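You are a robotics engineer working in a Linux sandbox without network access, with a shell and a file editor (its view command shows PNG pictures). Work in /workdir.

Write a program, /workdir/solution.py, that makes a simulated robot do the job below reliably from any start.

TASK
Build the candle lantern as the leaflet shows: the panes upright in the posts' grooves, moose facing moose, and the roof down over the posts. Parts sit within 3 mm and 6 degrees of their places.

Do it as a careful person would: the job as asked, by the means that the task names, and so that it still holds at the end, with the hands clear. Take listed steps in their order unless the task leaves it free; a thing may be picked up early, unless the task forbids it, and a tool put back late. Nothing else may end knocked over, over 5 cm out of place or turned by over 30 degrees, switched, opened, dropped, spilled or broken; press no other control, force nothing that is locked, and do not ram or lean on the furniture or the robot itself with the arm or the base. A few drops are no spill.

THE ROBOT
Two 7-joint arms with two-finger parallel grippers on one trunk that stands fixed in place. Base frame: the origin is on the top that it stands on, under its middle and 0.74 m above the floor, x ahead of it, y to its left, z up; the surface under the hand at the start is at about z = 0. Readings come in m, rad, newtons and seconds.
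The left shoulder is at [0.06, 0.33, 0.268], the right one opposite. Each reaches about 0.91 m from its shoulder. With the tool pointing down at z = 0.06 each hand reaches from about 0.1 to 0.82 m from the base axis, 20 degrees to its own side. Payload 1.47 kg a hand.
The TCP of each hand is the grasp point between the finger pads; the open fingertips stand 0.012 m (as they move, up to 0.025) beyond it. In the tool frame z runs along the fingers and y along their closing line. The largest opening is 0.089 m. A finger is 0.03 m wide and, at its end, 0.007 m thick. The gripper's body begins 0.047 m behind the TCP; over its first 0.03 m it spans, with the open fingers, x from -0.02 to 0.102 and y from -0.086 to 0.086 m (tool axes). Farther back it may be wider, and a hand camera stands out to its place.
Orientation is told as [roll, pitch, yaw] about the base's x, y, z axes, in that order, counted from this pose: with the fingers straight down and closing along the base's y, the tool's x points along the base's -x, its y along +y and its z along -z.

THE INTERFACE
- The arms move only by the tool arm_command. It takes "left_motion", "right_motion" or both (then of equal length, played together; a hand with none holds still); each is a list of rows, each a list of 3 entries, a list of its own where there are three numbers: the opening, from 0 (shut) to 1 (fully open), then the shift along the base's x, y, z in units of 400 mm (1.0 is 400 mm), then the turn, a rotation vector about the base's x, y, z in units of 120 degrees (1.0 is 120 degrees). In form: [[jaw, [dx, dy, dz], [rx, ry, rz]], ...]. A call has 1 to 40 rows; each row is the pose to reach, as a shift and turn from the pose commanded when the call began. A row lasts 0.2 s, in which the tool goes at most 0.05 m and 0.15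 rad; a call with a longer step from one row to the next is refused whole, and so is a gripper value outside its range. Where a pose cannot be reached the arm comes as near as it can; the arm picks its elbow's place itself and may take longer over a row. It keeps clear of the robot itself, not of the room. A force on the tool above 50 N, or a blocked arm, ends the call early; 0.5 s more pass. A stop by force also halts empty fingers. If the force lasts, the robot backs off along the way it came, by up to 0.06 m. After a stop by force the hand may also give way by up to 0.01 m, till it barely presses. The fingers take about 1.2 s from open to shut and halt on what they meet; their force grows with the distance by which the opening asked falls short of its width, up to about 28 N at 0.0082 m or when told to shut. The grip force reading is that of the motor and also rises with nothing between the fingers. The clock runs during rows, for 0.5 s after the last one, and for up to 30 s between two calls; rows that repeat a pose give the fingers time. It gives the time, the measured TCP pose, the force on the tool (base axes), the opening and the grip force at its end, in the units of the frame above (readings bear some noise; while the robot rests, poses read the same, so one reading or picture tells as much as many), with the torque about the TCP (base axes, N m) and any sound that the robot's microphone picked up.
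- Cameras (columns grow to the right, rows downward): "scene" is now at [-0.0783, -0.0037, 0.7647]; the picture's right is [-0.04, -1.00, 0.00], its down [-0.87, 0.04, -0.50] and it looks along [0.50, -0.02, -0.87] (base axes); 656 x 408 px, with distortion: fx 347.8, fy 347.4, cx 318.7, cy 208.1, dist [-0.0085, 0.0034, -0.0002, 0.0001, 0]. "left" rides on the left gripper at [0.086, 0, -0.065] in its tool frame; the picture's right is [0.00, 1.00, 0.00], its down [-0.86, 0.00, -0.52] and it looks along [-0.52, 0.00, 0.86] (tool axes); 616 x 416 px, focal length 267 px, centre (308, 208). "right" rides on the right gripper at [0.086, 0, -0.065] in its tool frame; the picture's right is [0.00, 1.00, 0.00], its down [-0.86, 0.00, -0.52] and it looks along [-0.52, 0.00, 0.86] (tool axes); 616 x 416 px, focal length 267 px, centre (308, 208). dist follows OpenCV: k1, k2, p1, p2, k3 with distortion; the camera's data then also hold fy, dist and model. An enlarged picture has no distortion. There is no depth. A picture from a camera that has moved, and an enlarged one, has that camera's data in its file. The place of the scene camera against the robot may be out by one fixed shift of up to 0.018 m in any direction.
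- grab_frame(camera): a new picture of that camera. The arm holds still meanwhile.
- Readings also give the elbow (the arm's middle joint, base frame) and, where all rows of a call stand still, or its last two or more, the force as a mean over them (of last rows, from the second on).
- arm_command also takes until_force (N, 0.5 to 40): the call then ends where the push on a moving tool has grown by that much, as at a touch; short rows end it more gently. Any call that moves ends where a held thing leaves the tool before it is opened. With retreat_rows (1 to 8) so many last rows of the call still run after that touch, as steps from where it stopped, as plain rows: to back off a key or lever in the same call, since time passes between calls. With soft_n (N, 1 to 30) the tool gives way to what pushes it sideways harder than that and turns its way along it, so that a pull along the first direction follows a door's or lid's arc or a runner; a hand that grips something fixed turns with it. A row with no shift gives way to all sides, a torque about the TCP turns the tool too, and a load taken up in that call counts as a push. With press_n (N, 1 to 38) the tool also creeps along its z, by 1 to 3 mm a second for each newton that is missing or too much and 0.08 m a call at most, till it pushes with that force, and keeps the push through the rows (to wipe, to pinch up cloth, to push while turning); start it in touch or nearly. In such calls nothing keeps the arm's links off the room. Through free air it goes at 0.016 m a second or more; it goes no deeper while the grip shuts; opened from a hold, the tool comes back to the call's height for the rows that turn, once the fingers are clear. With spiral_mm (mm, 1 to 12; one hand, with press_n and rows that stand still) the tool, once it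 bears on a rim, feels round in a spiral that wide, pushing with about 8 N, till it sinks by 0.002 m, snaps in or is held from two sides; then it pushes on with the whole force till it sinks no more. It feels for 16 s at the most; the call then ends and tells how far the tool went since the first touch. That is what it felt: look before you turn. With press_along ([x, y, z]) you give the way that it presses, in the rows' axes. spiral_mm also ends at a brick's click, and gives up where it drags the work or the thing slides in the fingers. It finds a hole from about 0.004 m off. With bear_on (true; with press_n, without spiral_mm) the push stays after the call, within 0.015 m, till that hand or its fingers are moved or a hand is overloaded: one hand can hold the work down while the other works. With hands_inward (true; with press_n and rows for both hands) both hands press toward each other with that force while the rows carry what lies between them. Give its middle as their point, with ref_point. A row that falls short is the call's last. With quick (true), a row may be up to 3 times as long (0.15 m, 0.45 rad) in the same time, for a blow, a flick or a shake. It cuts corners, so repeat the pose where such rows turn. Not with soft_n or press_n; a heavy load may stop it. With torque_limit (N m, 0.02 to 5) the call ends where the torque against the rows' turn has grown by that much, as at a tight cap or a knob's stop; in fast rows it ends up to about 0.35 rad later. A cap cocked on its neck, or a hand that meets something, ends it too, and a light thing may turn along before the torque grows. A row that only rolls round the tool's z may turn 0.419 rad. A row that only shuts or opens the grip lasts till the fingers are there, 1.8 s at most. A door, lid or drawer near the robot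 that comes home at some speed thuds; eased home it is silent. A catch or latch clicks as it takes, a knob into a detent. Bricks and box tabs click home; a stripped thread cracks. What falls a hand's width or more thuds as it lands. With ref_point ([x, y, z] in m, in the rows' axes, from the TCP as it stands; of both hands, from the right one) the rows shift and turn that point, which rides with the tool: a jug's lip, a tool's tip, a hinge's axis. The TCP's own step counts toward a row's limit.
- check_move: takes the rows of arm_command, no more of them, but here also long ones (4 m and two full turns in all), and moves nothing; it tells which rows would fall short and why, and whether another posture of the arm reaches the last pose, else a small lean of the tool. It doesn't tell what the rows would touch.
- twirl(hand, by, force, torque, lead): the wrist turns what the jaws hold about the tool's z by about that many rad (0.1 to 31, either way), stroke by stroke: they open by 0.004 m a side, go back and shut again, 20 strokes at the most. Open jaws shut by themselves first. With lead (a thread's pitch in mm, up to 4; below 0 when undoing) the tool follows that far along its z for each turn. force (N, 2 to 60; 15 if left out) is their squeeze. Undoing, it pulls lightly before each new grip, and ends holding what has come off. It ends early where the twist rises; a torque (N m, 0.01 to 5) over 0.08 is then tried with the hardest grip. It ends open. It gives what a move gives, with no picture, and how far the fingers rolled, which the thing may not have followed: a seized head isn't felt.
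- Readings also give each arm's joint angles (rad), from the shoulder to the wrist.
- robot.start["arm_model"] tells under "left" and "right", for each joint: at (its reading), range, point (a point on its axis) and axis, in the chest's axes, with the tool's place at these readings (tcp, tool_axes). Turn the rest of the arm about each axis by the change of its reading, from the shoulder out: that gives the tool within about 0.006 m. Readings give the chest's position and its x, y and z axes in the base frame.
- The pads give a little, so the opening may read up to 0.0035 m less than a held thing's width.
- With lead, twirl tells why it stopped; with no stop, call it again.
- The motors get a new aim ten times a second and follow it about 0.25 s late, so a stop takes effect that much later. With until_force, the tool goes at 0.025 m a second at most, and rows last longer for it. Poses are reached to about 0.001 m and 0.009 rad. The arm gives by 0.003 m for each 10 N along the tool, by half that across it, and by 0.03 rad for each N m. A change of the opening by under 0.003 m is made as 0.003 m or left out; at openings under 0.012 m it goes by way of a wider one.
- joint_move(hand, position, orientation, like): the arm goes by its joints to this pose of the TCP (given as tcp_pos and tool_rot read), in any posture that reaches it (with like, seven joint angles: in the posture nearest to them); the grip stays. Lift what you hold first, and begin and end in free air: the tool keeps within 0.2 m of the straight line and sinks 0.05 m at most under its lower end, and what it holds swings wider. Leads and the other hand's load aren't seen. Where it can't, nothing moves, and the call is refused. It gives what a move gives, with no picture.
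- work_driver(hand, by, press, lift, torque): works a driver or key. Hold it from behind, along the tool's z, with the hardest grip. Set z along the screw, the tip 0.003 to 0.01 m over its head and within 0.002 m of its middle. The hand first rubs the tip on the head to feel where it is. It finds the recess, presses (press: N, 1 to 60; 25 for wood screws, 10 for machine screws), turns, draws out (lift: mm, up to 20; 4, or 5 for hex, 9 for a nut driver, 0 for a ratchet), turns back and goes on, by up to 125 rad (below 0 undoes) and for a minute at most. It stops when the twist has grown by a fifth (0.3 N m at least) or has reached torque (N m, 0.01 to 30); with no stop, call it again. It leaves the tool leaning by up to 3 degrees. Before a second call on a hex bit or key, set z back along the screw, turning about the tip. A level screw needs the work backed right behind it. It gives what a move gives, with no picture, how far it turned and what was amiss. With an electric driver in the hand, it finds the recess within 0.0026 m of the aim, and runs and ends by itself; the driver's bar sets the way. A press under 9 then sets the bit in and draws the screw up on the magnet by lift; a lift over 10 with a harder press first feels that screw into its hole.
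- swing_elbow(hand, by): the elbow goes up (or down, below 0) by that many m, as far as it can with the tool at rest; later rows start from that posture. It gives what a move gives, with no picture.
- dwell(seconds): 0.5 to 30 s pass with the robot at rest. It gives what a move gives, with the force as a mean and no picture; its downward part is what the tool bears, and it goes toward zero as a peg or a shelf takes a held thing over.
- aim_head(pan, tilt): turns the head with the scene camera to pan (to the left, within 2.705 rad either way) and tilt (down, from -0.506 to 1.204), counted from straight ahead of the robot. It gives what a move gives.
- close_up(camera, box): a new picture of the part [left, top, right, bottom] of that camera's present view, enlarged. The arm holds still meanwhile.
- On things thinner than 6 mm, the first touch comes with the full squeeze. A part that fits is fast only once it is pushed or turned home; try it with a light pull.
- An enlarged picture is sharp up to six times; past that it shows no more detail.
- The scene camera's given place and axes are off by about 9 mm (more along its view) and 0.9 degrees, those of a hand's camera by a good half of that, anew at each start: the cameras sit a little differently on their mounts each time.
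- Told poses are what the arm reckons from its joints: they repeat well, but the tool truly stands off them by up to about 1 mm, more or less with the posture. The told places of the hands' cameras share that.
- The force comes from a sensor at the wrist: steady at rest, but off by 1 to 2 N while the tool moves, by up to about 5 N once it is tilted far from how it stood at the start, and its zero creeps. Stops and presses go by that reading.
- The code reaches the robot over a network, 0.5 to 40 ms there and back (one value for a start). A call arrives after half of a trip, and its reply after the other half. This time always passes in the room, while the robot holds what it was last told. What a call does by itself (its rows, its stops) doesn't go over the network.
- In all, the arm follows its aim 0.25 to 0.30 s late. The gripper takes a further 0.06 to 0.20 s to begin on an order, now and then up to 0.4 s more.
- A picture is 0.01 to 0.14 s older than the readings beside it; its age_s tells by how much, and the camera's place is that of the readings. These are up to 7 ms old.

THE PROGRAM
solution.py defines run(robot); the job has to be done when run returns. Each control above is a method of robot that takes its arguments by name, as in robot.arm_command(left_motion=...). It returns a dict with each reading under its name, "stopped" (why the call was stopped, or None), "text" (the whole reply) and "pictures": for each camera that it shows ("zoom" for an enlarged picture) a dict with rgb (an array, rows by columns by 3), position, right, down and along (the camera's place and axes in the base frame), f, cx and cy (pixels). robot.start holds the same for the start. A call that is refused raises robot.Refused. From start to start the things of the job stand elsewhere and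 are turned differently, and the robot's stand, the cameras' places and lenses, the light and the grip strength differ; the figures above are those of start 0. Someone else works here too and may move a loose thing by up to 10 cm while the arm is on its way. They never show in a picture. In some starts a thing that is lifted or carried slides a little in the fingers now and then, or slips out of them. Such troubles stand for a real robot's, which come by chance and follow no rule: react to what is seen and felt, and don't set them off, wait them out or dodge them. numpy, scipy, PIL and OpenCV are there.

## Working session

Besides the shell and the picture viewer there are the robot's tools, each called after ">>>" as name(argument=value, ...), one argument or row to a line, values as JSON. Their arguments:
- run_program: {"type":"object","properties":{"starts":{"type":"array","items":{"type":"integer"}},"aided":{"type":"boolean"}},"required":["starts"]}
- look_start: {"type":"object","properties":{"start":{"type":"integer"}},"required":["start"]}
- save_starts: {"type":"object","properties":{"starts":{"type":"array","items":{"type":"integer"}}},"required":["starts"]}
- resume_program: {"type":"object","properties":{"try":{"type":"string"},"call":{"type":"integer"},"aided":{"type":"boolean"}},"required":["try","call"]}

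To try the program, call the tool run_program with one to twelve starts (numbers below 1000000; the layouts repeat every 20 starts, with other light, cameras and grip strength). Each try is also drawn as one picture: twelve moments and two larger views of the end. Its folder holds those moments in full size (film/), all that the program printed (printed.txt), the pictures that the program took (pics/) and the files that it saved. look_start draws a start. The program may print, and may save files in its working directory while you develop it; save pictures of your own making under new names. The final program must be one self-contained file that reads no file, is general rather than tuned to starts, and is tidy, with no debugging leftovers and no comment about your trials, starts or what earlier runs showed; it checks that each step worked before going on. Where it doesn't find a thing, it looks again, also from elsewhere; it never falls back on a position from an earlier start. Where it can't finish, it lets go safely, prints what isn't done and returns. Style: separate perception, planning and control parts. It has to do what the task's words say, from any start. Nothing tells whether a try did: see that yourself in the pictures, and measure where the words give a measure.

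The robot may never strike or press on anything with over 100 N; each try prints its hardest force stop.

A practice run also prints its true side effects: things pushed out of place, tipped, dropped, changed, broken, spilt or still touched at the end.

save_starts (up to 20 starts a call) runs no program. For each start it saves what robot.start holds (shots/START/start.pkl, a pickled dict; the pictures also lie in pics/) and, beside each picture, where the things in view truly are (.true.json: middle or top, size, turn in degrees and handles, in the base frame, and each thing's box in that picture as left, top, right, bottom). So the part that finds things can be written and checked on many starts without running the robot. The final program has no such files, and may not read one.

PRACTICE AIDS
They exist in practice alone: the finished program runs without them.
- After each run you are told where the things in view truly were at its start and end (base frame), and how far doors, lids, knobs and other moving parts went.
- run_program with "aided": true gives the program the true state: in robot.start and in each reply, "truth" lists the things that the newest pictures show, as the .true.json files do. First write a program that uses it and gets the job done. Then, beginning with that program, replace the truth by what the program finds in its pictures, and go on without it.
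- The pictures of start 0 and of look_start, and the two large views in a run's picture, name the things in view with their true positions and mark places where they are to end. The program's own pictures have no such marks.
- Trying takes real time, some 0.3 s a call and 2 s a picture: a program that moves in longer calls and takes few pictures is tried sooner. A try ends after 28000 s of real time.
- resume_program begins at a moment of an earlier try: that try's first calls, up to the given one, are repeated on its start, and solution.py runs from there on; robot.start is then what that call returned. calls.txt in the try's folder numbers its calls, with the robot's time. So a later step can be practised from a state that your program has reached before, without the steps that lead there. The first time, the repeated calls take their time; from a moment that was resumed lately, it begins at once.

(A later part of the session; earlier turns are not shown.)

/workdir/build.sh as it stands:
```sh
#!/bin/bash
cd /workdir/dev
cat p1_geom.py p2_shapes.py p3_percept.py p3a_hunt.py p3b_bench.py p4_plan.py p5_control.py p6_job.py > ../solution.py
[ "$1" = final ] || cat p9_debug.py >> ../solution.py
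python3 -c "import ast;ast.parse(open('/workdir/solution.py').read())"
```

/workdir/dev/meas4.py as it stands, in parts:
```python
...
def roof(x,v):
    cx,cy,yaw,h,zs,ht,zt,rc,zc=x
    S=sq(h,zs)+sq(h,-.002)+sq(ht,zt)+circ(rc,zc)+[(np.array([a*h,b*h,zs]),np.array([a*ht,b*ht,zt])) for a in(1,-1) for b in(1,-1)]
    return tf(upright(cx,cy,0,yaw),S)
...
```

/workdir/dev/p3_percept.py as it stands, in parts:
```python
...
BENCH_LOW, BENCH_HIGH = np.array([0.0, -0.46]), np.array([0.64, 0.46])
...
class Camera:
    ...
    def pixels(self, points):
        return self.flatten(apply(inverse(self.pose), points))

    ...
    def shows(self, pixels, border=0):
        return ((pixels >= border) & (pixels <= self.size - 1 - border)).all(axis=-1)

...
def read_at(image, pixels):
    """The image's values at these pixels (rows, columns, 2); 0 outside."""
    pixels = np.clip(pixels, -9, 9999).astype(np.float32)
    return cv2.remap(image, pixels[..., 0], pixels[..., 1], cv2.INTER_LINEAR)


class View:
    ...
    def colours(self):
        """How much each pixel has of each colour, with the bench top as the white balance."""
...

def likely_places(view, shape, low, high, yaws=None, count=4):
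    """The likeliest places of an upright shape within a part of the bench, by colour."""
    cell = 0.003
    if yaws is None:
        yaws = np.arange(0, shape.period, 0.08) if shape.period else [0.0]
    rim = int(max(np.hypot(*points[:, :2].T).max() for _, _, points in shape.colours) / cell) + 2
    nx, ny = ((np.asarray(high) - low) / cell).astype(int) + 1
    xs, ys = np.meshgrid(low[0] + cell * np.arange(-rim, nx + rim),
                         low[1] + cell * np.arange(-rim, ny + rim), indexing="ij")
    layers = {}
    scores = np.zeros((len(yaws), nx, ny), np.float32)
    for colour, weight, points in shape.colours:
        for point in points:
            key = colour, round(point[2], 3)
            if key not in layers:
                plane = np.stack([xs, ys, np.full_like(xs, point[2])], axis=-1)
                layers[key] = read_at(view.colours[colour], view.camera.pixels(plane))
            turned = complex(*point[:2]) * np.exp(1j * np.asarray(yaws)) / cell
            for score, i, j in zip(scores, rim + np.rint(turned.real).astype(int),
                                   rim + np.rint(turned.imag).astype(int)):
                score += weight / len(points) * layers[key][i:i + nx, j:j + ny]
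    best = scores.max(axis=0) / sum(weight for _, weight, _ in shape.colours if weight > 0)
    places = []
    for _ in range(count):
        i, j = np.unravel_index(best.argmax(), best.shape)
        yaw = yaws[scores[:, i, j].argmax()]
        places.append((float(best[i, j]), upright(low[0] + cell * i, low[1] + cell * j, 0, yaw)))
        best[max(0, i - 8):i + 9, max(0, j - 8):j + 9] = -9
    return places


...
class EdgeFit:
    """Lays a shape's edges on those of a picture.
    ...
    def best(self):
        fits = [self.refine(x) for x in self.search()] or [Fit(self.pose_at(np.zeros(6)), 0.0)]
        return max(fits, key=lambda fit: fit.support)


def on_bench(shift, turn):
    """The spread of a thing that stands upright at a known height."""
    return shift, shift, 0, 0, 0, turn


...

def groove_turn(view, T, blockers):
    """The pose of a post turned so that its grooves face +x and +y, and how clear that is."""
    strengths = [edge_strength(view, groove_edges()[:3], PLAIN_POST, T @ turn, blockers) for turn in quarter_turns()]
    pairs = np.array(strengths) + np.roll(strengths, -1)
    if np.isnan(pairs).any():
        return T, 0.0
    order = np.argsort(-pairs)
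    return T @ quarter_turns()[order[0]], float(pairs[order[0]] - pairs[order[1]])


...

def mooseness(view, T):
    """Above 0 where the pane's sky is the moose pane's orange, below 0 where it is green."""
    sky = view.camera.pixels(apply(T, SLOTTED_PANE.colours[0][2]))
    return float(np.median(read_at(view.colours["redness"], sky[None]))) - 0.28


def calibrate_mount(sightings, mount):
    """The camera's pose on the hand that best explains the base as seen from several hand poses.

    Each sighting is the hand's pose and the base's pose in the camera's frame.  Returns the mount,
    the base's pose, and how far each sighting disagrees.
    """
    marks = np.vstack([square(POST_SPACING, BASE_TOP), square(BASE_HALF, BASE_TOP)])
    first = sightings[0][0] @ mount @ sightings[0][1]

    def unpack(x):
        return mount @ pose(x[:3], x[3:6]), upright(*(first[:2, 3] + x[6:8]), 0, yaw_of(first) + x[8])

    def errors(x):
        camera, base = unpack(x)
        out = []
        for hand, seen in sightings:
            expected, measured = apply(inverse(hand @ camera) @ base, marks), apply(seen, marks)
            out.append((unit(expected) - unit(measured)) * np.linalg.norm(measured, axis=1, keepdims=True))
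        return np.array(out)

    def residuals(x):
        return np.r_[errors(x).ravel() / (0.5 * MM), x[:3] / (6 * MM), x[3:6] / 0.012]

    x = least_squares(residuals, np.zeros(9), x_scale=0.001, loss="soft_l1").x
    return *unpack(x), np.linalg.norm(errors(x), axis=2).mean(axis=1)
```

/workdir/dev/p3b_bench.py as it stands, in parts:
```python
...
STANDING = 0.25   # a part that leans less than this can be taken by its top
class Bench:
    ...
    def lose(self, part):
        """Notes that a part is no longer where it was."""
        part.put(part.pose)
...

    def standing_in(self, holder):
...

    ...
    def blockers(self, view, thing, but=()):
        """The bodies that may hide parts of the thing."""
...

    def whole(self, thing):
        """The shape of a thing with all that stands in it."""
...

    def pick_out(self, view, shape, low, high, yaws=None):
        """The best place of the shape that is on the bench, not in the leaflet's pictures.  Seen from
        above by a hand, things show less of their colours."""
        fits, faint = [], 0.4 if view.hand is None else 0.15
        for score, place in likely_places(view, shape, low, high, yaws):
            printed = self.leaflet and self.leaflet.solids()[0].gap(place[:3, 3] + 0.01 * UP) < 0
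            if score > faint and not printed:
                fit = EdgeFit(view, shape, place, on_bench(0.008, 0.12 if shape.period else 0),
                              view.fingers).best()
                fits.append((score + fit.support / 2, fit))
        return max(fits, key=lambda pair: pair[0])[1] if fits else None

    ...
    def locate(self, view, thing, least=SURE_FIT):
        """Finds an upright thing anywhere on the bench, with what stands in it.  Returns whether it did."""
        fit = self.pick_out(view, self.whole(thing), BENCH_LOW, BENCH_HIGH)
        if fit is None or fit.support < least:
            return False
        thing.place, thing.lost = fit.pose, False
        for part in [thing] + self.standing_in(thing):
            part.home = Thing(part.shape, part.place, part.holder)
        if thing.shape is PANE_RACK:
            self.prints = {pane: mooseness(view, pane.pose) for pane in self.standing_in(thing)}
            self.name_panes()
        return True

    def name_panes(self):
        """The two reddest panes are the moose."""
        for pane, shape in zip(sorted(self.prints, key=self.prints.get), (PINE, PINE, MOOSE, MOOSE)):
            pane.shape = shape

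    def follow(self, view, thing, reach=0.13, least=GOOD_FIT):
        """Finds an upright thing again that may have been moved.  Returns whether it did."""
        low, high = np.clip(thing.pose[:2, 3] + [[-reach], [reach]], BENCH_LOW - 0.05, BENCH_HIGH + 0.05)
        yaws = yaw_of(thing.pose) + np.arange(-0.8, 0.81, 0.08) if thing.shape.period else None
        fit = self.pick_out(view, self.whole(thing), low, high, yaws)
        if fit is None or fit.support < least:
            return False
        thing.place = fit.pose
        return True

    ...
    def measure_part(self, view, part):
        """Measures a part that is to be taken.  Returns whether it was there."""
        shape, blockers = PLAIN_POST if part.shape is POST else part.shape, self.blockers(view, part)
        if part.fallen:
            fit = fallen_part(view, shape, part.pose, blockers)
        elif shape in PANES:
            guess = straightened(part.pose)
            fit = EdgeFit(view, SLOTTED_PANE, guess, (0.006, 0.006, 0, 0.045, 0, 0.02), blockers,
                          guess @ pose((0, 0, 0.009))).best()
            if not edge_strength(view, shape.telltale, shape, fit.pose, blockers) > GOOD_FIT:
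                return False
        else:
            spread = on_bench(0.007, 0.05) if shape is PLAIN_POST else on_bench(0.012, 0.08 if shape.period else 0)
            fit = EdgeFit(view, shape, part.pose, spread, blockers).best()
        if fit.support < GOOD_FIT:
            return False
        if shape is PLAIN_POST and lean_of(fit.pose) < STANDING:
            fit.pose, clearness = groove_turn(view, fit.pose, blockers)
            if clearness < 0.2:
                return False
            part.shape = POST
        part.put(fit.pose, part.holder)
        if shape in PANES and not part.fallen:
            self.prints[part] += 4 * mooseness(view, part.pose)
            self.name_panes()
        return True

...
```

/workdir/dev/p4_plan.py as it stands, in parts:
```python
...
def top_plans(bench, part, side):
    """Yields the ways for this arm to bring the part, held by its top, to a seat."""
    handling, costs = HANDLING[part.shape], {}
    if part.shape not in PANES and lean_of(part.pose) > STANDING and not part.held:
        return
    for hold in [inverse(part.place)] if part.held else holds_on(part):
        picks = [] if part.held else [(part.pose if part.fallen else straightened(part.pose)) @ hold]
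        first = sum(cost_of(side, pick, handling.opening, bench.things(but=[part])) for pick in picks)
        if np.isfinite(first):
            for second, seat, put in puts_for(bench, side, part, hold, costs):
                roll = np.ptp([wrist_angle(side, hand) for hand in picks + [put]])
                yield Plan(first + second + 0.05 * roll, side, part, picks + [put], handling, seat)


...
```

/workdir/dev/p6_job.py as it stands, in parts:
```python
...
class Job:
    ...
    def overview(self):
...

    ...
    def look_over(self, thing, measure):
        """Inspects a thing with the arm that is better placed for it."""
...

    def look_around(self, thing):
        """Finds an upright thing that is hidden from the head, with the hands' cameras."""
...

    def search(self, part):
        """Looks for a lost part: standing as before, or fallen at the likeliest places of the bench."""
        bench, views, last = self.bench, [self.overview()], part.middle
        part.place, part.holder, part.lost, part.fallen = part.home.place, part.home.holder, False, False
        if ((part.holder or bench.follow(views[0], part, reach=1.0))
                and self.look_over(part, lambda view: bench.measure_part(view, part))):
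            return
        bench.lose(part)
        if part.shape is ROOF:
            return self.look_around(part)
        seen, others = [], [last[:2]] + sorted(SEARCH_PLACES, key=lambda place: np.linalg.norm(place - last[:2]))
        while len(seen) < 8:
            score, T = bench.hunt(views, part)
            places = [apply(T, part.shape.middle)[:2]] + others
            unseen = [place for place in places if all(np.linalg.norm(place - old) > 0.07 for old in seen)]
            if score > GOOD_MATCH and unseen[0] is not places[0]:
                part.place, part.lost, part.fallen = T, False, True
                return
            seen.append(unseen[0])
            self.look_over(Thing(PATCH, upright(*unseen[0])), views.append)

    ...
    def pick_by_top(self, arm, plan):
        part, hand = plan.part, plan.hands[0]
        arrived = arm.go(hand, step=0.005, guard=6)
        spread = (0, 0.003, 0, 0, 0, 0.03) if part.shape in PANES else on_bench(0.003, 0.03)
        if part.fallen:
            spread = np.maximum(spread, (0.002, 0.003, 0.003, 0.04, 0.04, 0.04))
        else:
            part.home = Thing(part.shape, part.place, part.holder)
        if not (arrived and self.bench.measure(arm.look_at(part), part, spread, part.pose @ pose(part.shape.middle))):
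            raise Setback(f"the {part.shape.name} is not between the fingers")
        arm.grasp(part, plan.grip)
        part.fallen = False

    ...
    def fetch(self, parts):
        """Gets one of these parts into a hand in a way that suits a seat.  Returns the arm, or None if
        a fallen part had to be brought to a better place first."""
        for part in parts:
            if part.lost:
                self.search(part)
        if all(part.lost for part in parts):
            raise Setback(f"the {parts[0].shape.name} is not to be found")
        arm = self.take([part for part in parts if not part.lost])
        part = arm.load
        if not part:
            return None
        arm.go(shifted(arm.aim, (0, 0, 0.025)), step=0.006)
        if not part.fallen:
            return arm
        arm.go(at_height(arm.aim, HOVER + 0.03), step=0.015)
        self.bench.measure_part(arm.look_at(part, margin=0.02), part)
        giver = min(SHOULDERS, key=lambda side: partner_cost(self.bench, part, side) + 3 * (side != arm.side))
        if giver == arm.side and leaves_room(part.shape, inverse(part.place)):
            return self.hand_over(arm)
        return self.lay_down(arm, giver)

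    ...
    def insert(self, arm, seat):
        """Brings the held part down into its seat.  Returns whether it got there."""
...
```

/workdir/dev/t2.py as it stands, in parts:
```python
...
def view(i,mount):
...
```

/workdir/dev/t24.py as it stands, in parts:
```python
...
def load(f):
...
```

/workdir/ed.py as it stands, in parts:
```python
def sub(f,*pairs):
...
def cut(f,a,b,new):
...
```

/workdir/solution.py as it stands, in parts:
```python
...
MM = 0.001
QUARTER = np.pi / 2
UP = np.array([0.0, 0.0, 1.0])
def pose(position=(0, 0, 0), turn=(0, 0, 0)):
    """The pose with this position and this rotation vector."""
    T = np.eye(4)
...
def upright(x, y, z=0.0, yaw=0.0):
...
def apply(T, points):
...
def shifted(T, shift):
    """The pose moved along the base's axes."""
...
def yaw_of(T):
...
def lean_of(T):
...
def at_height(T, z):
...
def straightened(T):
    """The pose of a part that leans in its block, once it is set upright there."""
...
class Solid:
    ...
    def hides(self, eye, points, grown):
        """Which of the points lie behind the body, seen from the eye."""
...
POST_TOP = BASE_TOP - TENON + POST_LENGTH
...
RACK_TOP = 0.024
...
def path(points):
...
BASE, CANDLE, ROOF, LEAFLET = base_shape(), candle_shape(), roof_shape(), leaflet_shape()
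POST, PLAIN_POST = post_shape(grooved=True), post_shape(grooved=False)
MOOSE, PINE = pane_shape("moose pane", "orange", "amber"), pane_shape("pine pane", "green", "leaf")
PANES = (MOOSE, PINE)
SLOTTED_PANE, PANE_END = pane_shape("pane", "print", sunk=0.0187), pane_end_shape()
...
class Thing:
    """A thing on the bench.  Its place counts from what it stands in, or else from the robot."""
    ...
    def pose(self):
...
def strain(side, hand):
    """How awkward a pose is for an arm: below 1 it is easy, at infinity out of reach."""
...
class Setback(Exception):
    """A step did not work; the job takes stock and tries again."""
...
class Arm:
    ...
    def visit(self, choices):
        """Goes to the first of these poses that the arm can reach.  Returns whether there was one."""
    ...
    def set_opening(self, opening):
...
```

```bash
cd /workdir; cat > /tmp/e1.py <<'E'
import sys; sys.path.insert(0,'/workdir'); from ed import *
cut('p3_percept.py','def mooseness(view, T):','def calibrate_mount(','''def mooseness(view, T, blockers):
    """Above 0 where the pane's sky is the moose pane's orange, below 0 where it is green."""
    sky = apply(T, SLOTTED_PANE.colours[0][2])
    seen = view.camera.shows(view.camera.pixels(sky))
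    for solid in blockers:
        seen &= ~solid.hides(view.camera.eye, sky, 0.001)
    redness = read_at(view.colours["redness"], view.camera.pixels(sky)[None])[0]
    return float(np.median(redness[seen])) - 0.35 if seen.any() else 0.0


''')
sub('p3_percept.py','''def groove_turn(view, T, blockers):''','''def resting_roof(view, guess, blockers):
    """The pose of the roof.  After a fall it may rest askew on a block or on the lantern."""
    level = upright(*guess[:2, 3], max(guess[2, 3], RACK_TOP / 2), yaw_of(guess))
    askew = EdgeFit(view, ROOF, level, (0.015, 0.015, 0.012, 0.3, 0.3, 0.12), blockers, shifted(level, 0.02 * UP)).best()
    flat = EdgeFit(view, ROOF, at_height(level, 0), on_bench(0.012, 0.08), blockers).best()
    return askew if askew.pose[2, 3] > 0.005 and askew.support > flat.support + 0.1 else flat


def groove_turn(view, T, blockers):''',
'''def likely_places(view, shape, low, high, yaws=None, count=4):
    """The likeliest places of an upright shape within a part of the bench, by colour."""''',
'''def likely_places(view, shape, low, high, yaws=None, height=0.0, count=4):
    """The likeliest places of an upright shape, at this height over a part of the bench, by colour."""''',
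'np.full_like(xs, point[2])','np.full_like(xs, height + point[2])',
'low[1] + cell * j, 0, yaw)','low[1] + cell * j, height, yaw)')
sub('p3b_bench.py','def pick_out(self, view, shape, low, high, yaws=None):','def pick_out(self, view, shape, low, high, yaws=None, height=0.0):',
'likely_places(view, shape, low, high, yaws):','likely_places(view, shape, low, high, yaws, height):',
'''            self.prints = {pane: mooseness(view, pane.pose) for pane in self.standing_in(thing)}
            self.name_panes()
        return True

    def name_panes(self):
        """The two reddest panes are the moose."""
''','''            self.prints = dict.fromkeys(self.standing_in(thing), 0.0)
            for pane in self.prints:
                self.read_print(view, pane, weight=1.0 if view.hand is None else 0.2)
        return True

    def spot_roof(self, view, roof):
        """Finds the roof after a fall, on the bench or on the lantern.  Returns whether it did."""
        middle = self.base.pose[:2, 3]
        fits = [self.pick_out(view, ROOF, BENCH_LOW - 0.05, BENCH_HIGH + 0.05),
                self.pick_out(view, ROOF, middle - 0.07, middle + 0.07, height=POST_TOP)]
        fit = max(filter(None, fits), key=lambda fit: fit.support, default=None)
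        if fit:
            roof.place, roof.lost = fit.pose, False
        return bool(fit)

    def read_print(self, view, pane, weight):
        """Adds what a view shows of this pane's colour.  The two reddest panes are the moose."""
        self.prints[pane] += weight * mooseness(view, pane.pose, self.blockers(view, pane))
''',
'''        for pane, shape in zip(sorted(self.prints, key=self.prints.get), (PINE, PINE, MOOSE, MOOSE)):
            pane.shape = shape''','''        for other, shape in zip(sorted(self.prints, key=self.prints.get), (PINE, PINE, MOOSE, MOOSE)):
            other.shape = shape''',
'''            self.prints[part] += 4 * mooseness(view, part.pose)
            self.name_panes()
''','''            self.read_print(view, part, weight=4.0)
''',
'''        else:
            spread = on_bench(0.007, 0.05) if shape is PLAIN_POST else on_bench(0.012, 0.08 if shape.period else 0)
''','''        elif shape is ROOF:
            fit = resting_roof(view, part.pose, blockers)
        else:
            spread = on_bench(0.007, 0.05) if shape is PLAIN_POST else on_bench(0.012, 0)
''',
'''        fit = self.pick_out(view, self.whole(thing), low, high, yaws)
        if fit is None or fit.support < least:''','''        fit = self.pick_out(view, self.whole(thing), low, high, yaws, thing.pose[2, 3])
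        if fit is None or fit.support < least:''')
sub('p4_plan.py','''    if part.shape not in PANES and lean_of(part.pose) > STANDING and not part.held:
        return
''','''    if part.fallen and part.shape not in PANES and lean_of(part.pose) > STANDING and not part.held:
        return
    gripped = straightened(part.pose) if part.holder and not part.fallen else part.pose
''','picks = [] if part.held else [(part.pose if part.fallen else straightened(part.pose)) @ hold]','picks = [] if part.held else [gripped @ hold]')
sub('p6_job.py','''        bench.lose(part)
        if part.shape is ROOF:
            return self.look_around(part)
        seen,''','''        bench.lose(part)
        seen,''',
'''    def search(self, part):
''','''    def search_roof(self, roof):
        """Looks for the lost roof, which is too broad to fall over."""
        bench = self.bench
        if not (bench.spot_roof(self.overview(), roof)
                and self.look_over(roof, lambda view: bench.measure_part(view, roof))):
            bench.lose(roof)
            self.look_around(roof)

    def search(self, part):
''',
'''            if part.lost:
                self.search(part)
''','''            if part.lost:
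                (self.search_roof if part.shape is ROOF else self.search)(part)
''')
E
python3 /tmp/e1.py; ./build.sh; awk 'length>120' solution.py | head; cat ed.py
```

```text
    askew = EdgeFit(view, ROOF, level, (0.015, 0.015, 0.012, 0.3, 0.3, 0.12), blockers, shifted(level, 0.02 * UP)).best()
def _p(T): return '%s y%.1f r%s' % ((T[:3, 3] * 1e3).round(1), np.degrees(yaw_of(T)), (np.array([-T[1, 2], T[0, 2]]) * 1e3).round(0))
    cv2.putText(v.drawn, '%d %s %.2f' % (v.number, self.shape.name, f.support), (4, 13 * v.lines), 0, .4, (255, 255, 255), 1)
    _log('   fit v%d %s s%.2f n%d' % (v.number, self.shape.name, f.support, len(P)), _p(f.pose), 'd', (d[:3, 3] * 1e3).round(1), (Rotation.from_matrix(d[:3, :3]).as_rotvec() * 1e3).round(0))
    _pickle.dump(dict(rgb=v.rgb.astype(np.uint8), cam=(v.camera.pose, v.camera.f, v.camera.centre, v.camera.size), hand=v.hand, opening=v.opening, name=self.shape.name, guess=self.frame @ self.inner, frame=self.frame, spread=self.spread, pose=f.pose,
        blockers=[(s.normals, s.offsets) for s in self.blockers]), open('v%03d_%d.pkl' % (v.number, v.lines), 'wb')) if v.lines < 4 else None
                        ts = [t for t in r['truth'] if np.linalg.norm(np.array(t['centre']) - arm.hand.pose[:3, 3]) < 0.085]
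                        for t in ts: _log('   TRUE in hand', t['name'], apply(inverse(arm.hand.pose), t['centre']) * 1e3, 'tilt', t.get('tilt'), 'yaw', round(np.degrees(wrap(np.radians(t['yaw']) - yaw_of(arm.hand.pose)))))
                        _log(' ', h[0], len(k[h + '_motion']), 'g%s' % k['until_force'] if 'until_force' in k else '', 't%.1f' % r['t'], (np.array(r[h + '_tcp_pos']) * 1e3).round(1), r[h + '_tool_rot'], 'F', r[h + '_force'], 'w', r[h + '_grip_width'], 'e%.2f' % r[h + '_elbow'][2], ('STOP ' + str(r['stopped']) + ' || ' + ('' if 'as much as was asked' in r['stopped'] else r['text'][:600].replace('\n', ' '))) if r['stopped'] else '', 'SHORT' if 'short' in r['text'] else '')
                if 'fall short' in r['text']: _log('  check', _re.sub(r'row [0-9, ]+ ', '', r['text'][:400].replace('\n', ' '))[:200])
def sub(f,*pairs):
    p='/workdir/dev/'+f; s=open(p).read()
    for a,b in zip(pairs[::2],pairs[1::2]):
        assert s.count(a)==1,(f,s.count(a),a)
        s=s.replace(a,b)
    open(p,'w').write(s)
def cut(f,a,b,new):
    p='/workdir/dev/'+f; s=open(p).read(); i=s.index(a); j=s.index(b,i+1) if b else len(s)
    open(p,'w').write(s[:i]+new+s[j:])
```

```bash
cd /workdir; cat > /tmp/e2.py <<'E'
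import sys; sys.path.insert(0,'/workdir'); from ed import *
sub('p3_percept.py','''    askew = EdgeFit(view, ROOF, level, (0.015, 0.015, 0.012, 0.3, 0.3, 0.12), blockers, shifted(level, 0.02 * UP)).best()
''','''    spread = (0.015, 0.015, 0.012, 0.3, 0.3, 0.12)
    askew = EdgeFit(view, ROOF, level, spread, blockers, shifted(level, 0.02 * UP)).best()
''')
sub('p6_job.py','''        else:
            part.home = Thing(part.shape, part.place, part.holder)
''','''        elif part.holder or part.pose[2, 3] < MM:
            part.home = Thing(part.shape, part.place, part.holder)
''')
E
python3 /tmp/e2.py
cat > dev/x_roof.py <<'E'

# ---- injected roof drops (dev only)
_fetch = Job.fetch; _TODO = []
def _tr(job, tag):
    ts = [t for t in job.robot.r.grab_frame(camera='scene').get('truth', []) if 'roof' in t['name']]
    print('  TRUE roof', tag, *[(np.round(np.array(t['centre']) * 1e3), t['tilt']) for t in ts])
def _fetch2(job, parts):
    if not _TODO:
        st = job.robot.start
        rng = np.random.default_rng(int(abs(st['pictures']['scene']['position'][0]) * 1e7) + int(st['pictures']['scene']['rgb'].sum()) % 9999 + _SEED)
        _TODO.extend([rng, 'lantern', 'rack', 'lantern'])
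    arm = _fetch(job, parts); rng = _TODO[0]
    if arm and arm.load.shape is ROOF and len(_TODO) > 1:
        mode = _TODO.pop(); part = arm.load; b = job.bench
        for _ in range(30):
            a = rng.uniform(0, 7); d = np.array([np.cos(a), np.sin(a)])
            if mode == 'lantern': xy = b.base.pose[:2, 3] + rng.uniform(.004, .045) * d; yaw = yaw_of(b.base.pose) + rng.uniform(-.4, .4) + QUARTER * rng.integers(4)
            else: xy = b.racks[rng.integers(2)].pose[:2, 3] + rng.uniform(.04, .11) * d; yaw = rng.uniform(0, 7)
            if mode == 'rack' and (np.linalg.norm(xy - b.base.pose[:2, 3]) < .16 or xy[0] > b.wall.pose[0, 3] - .1 or abs(xy[1]) > .38): continue
            goal = upright(*xy, .244, yaw)
            if strain(arm.side, goal) < 2 and arm.visit([goal]): break
        else: return arm
        print('INJECT', mode, (xy - b.base.pose[:2, 3]).round(3))
        arm.load = None; b.lose(part); arm.set_opening(0.06)
        raise Setback('INJECTED drop of ' + part.shape.name)
    return arm
Job.fetch = _fetch2
_search = Job.search_roof
def _search2(job, part):
    try: _search(job, part)
    finally:
        print('  search:', 'lost' if part.lost else 'found', (part.middle * 1e3).round(), 'lean %.0f' % np.degrees(lean_of(part.pose)))
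        job.overview(); _tr(job, '')
Job.search_roof = _search2
E
./build.sh; echo "_SEED = 1" >> solution.py; cat dev/x_roof.py >> solution.py; python3 -c "import solution" ; rm -f log.txt
```

```text
(no output)
```

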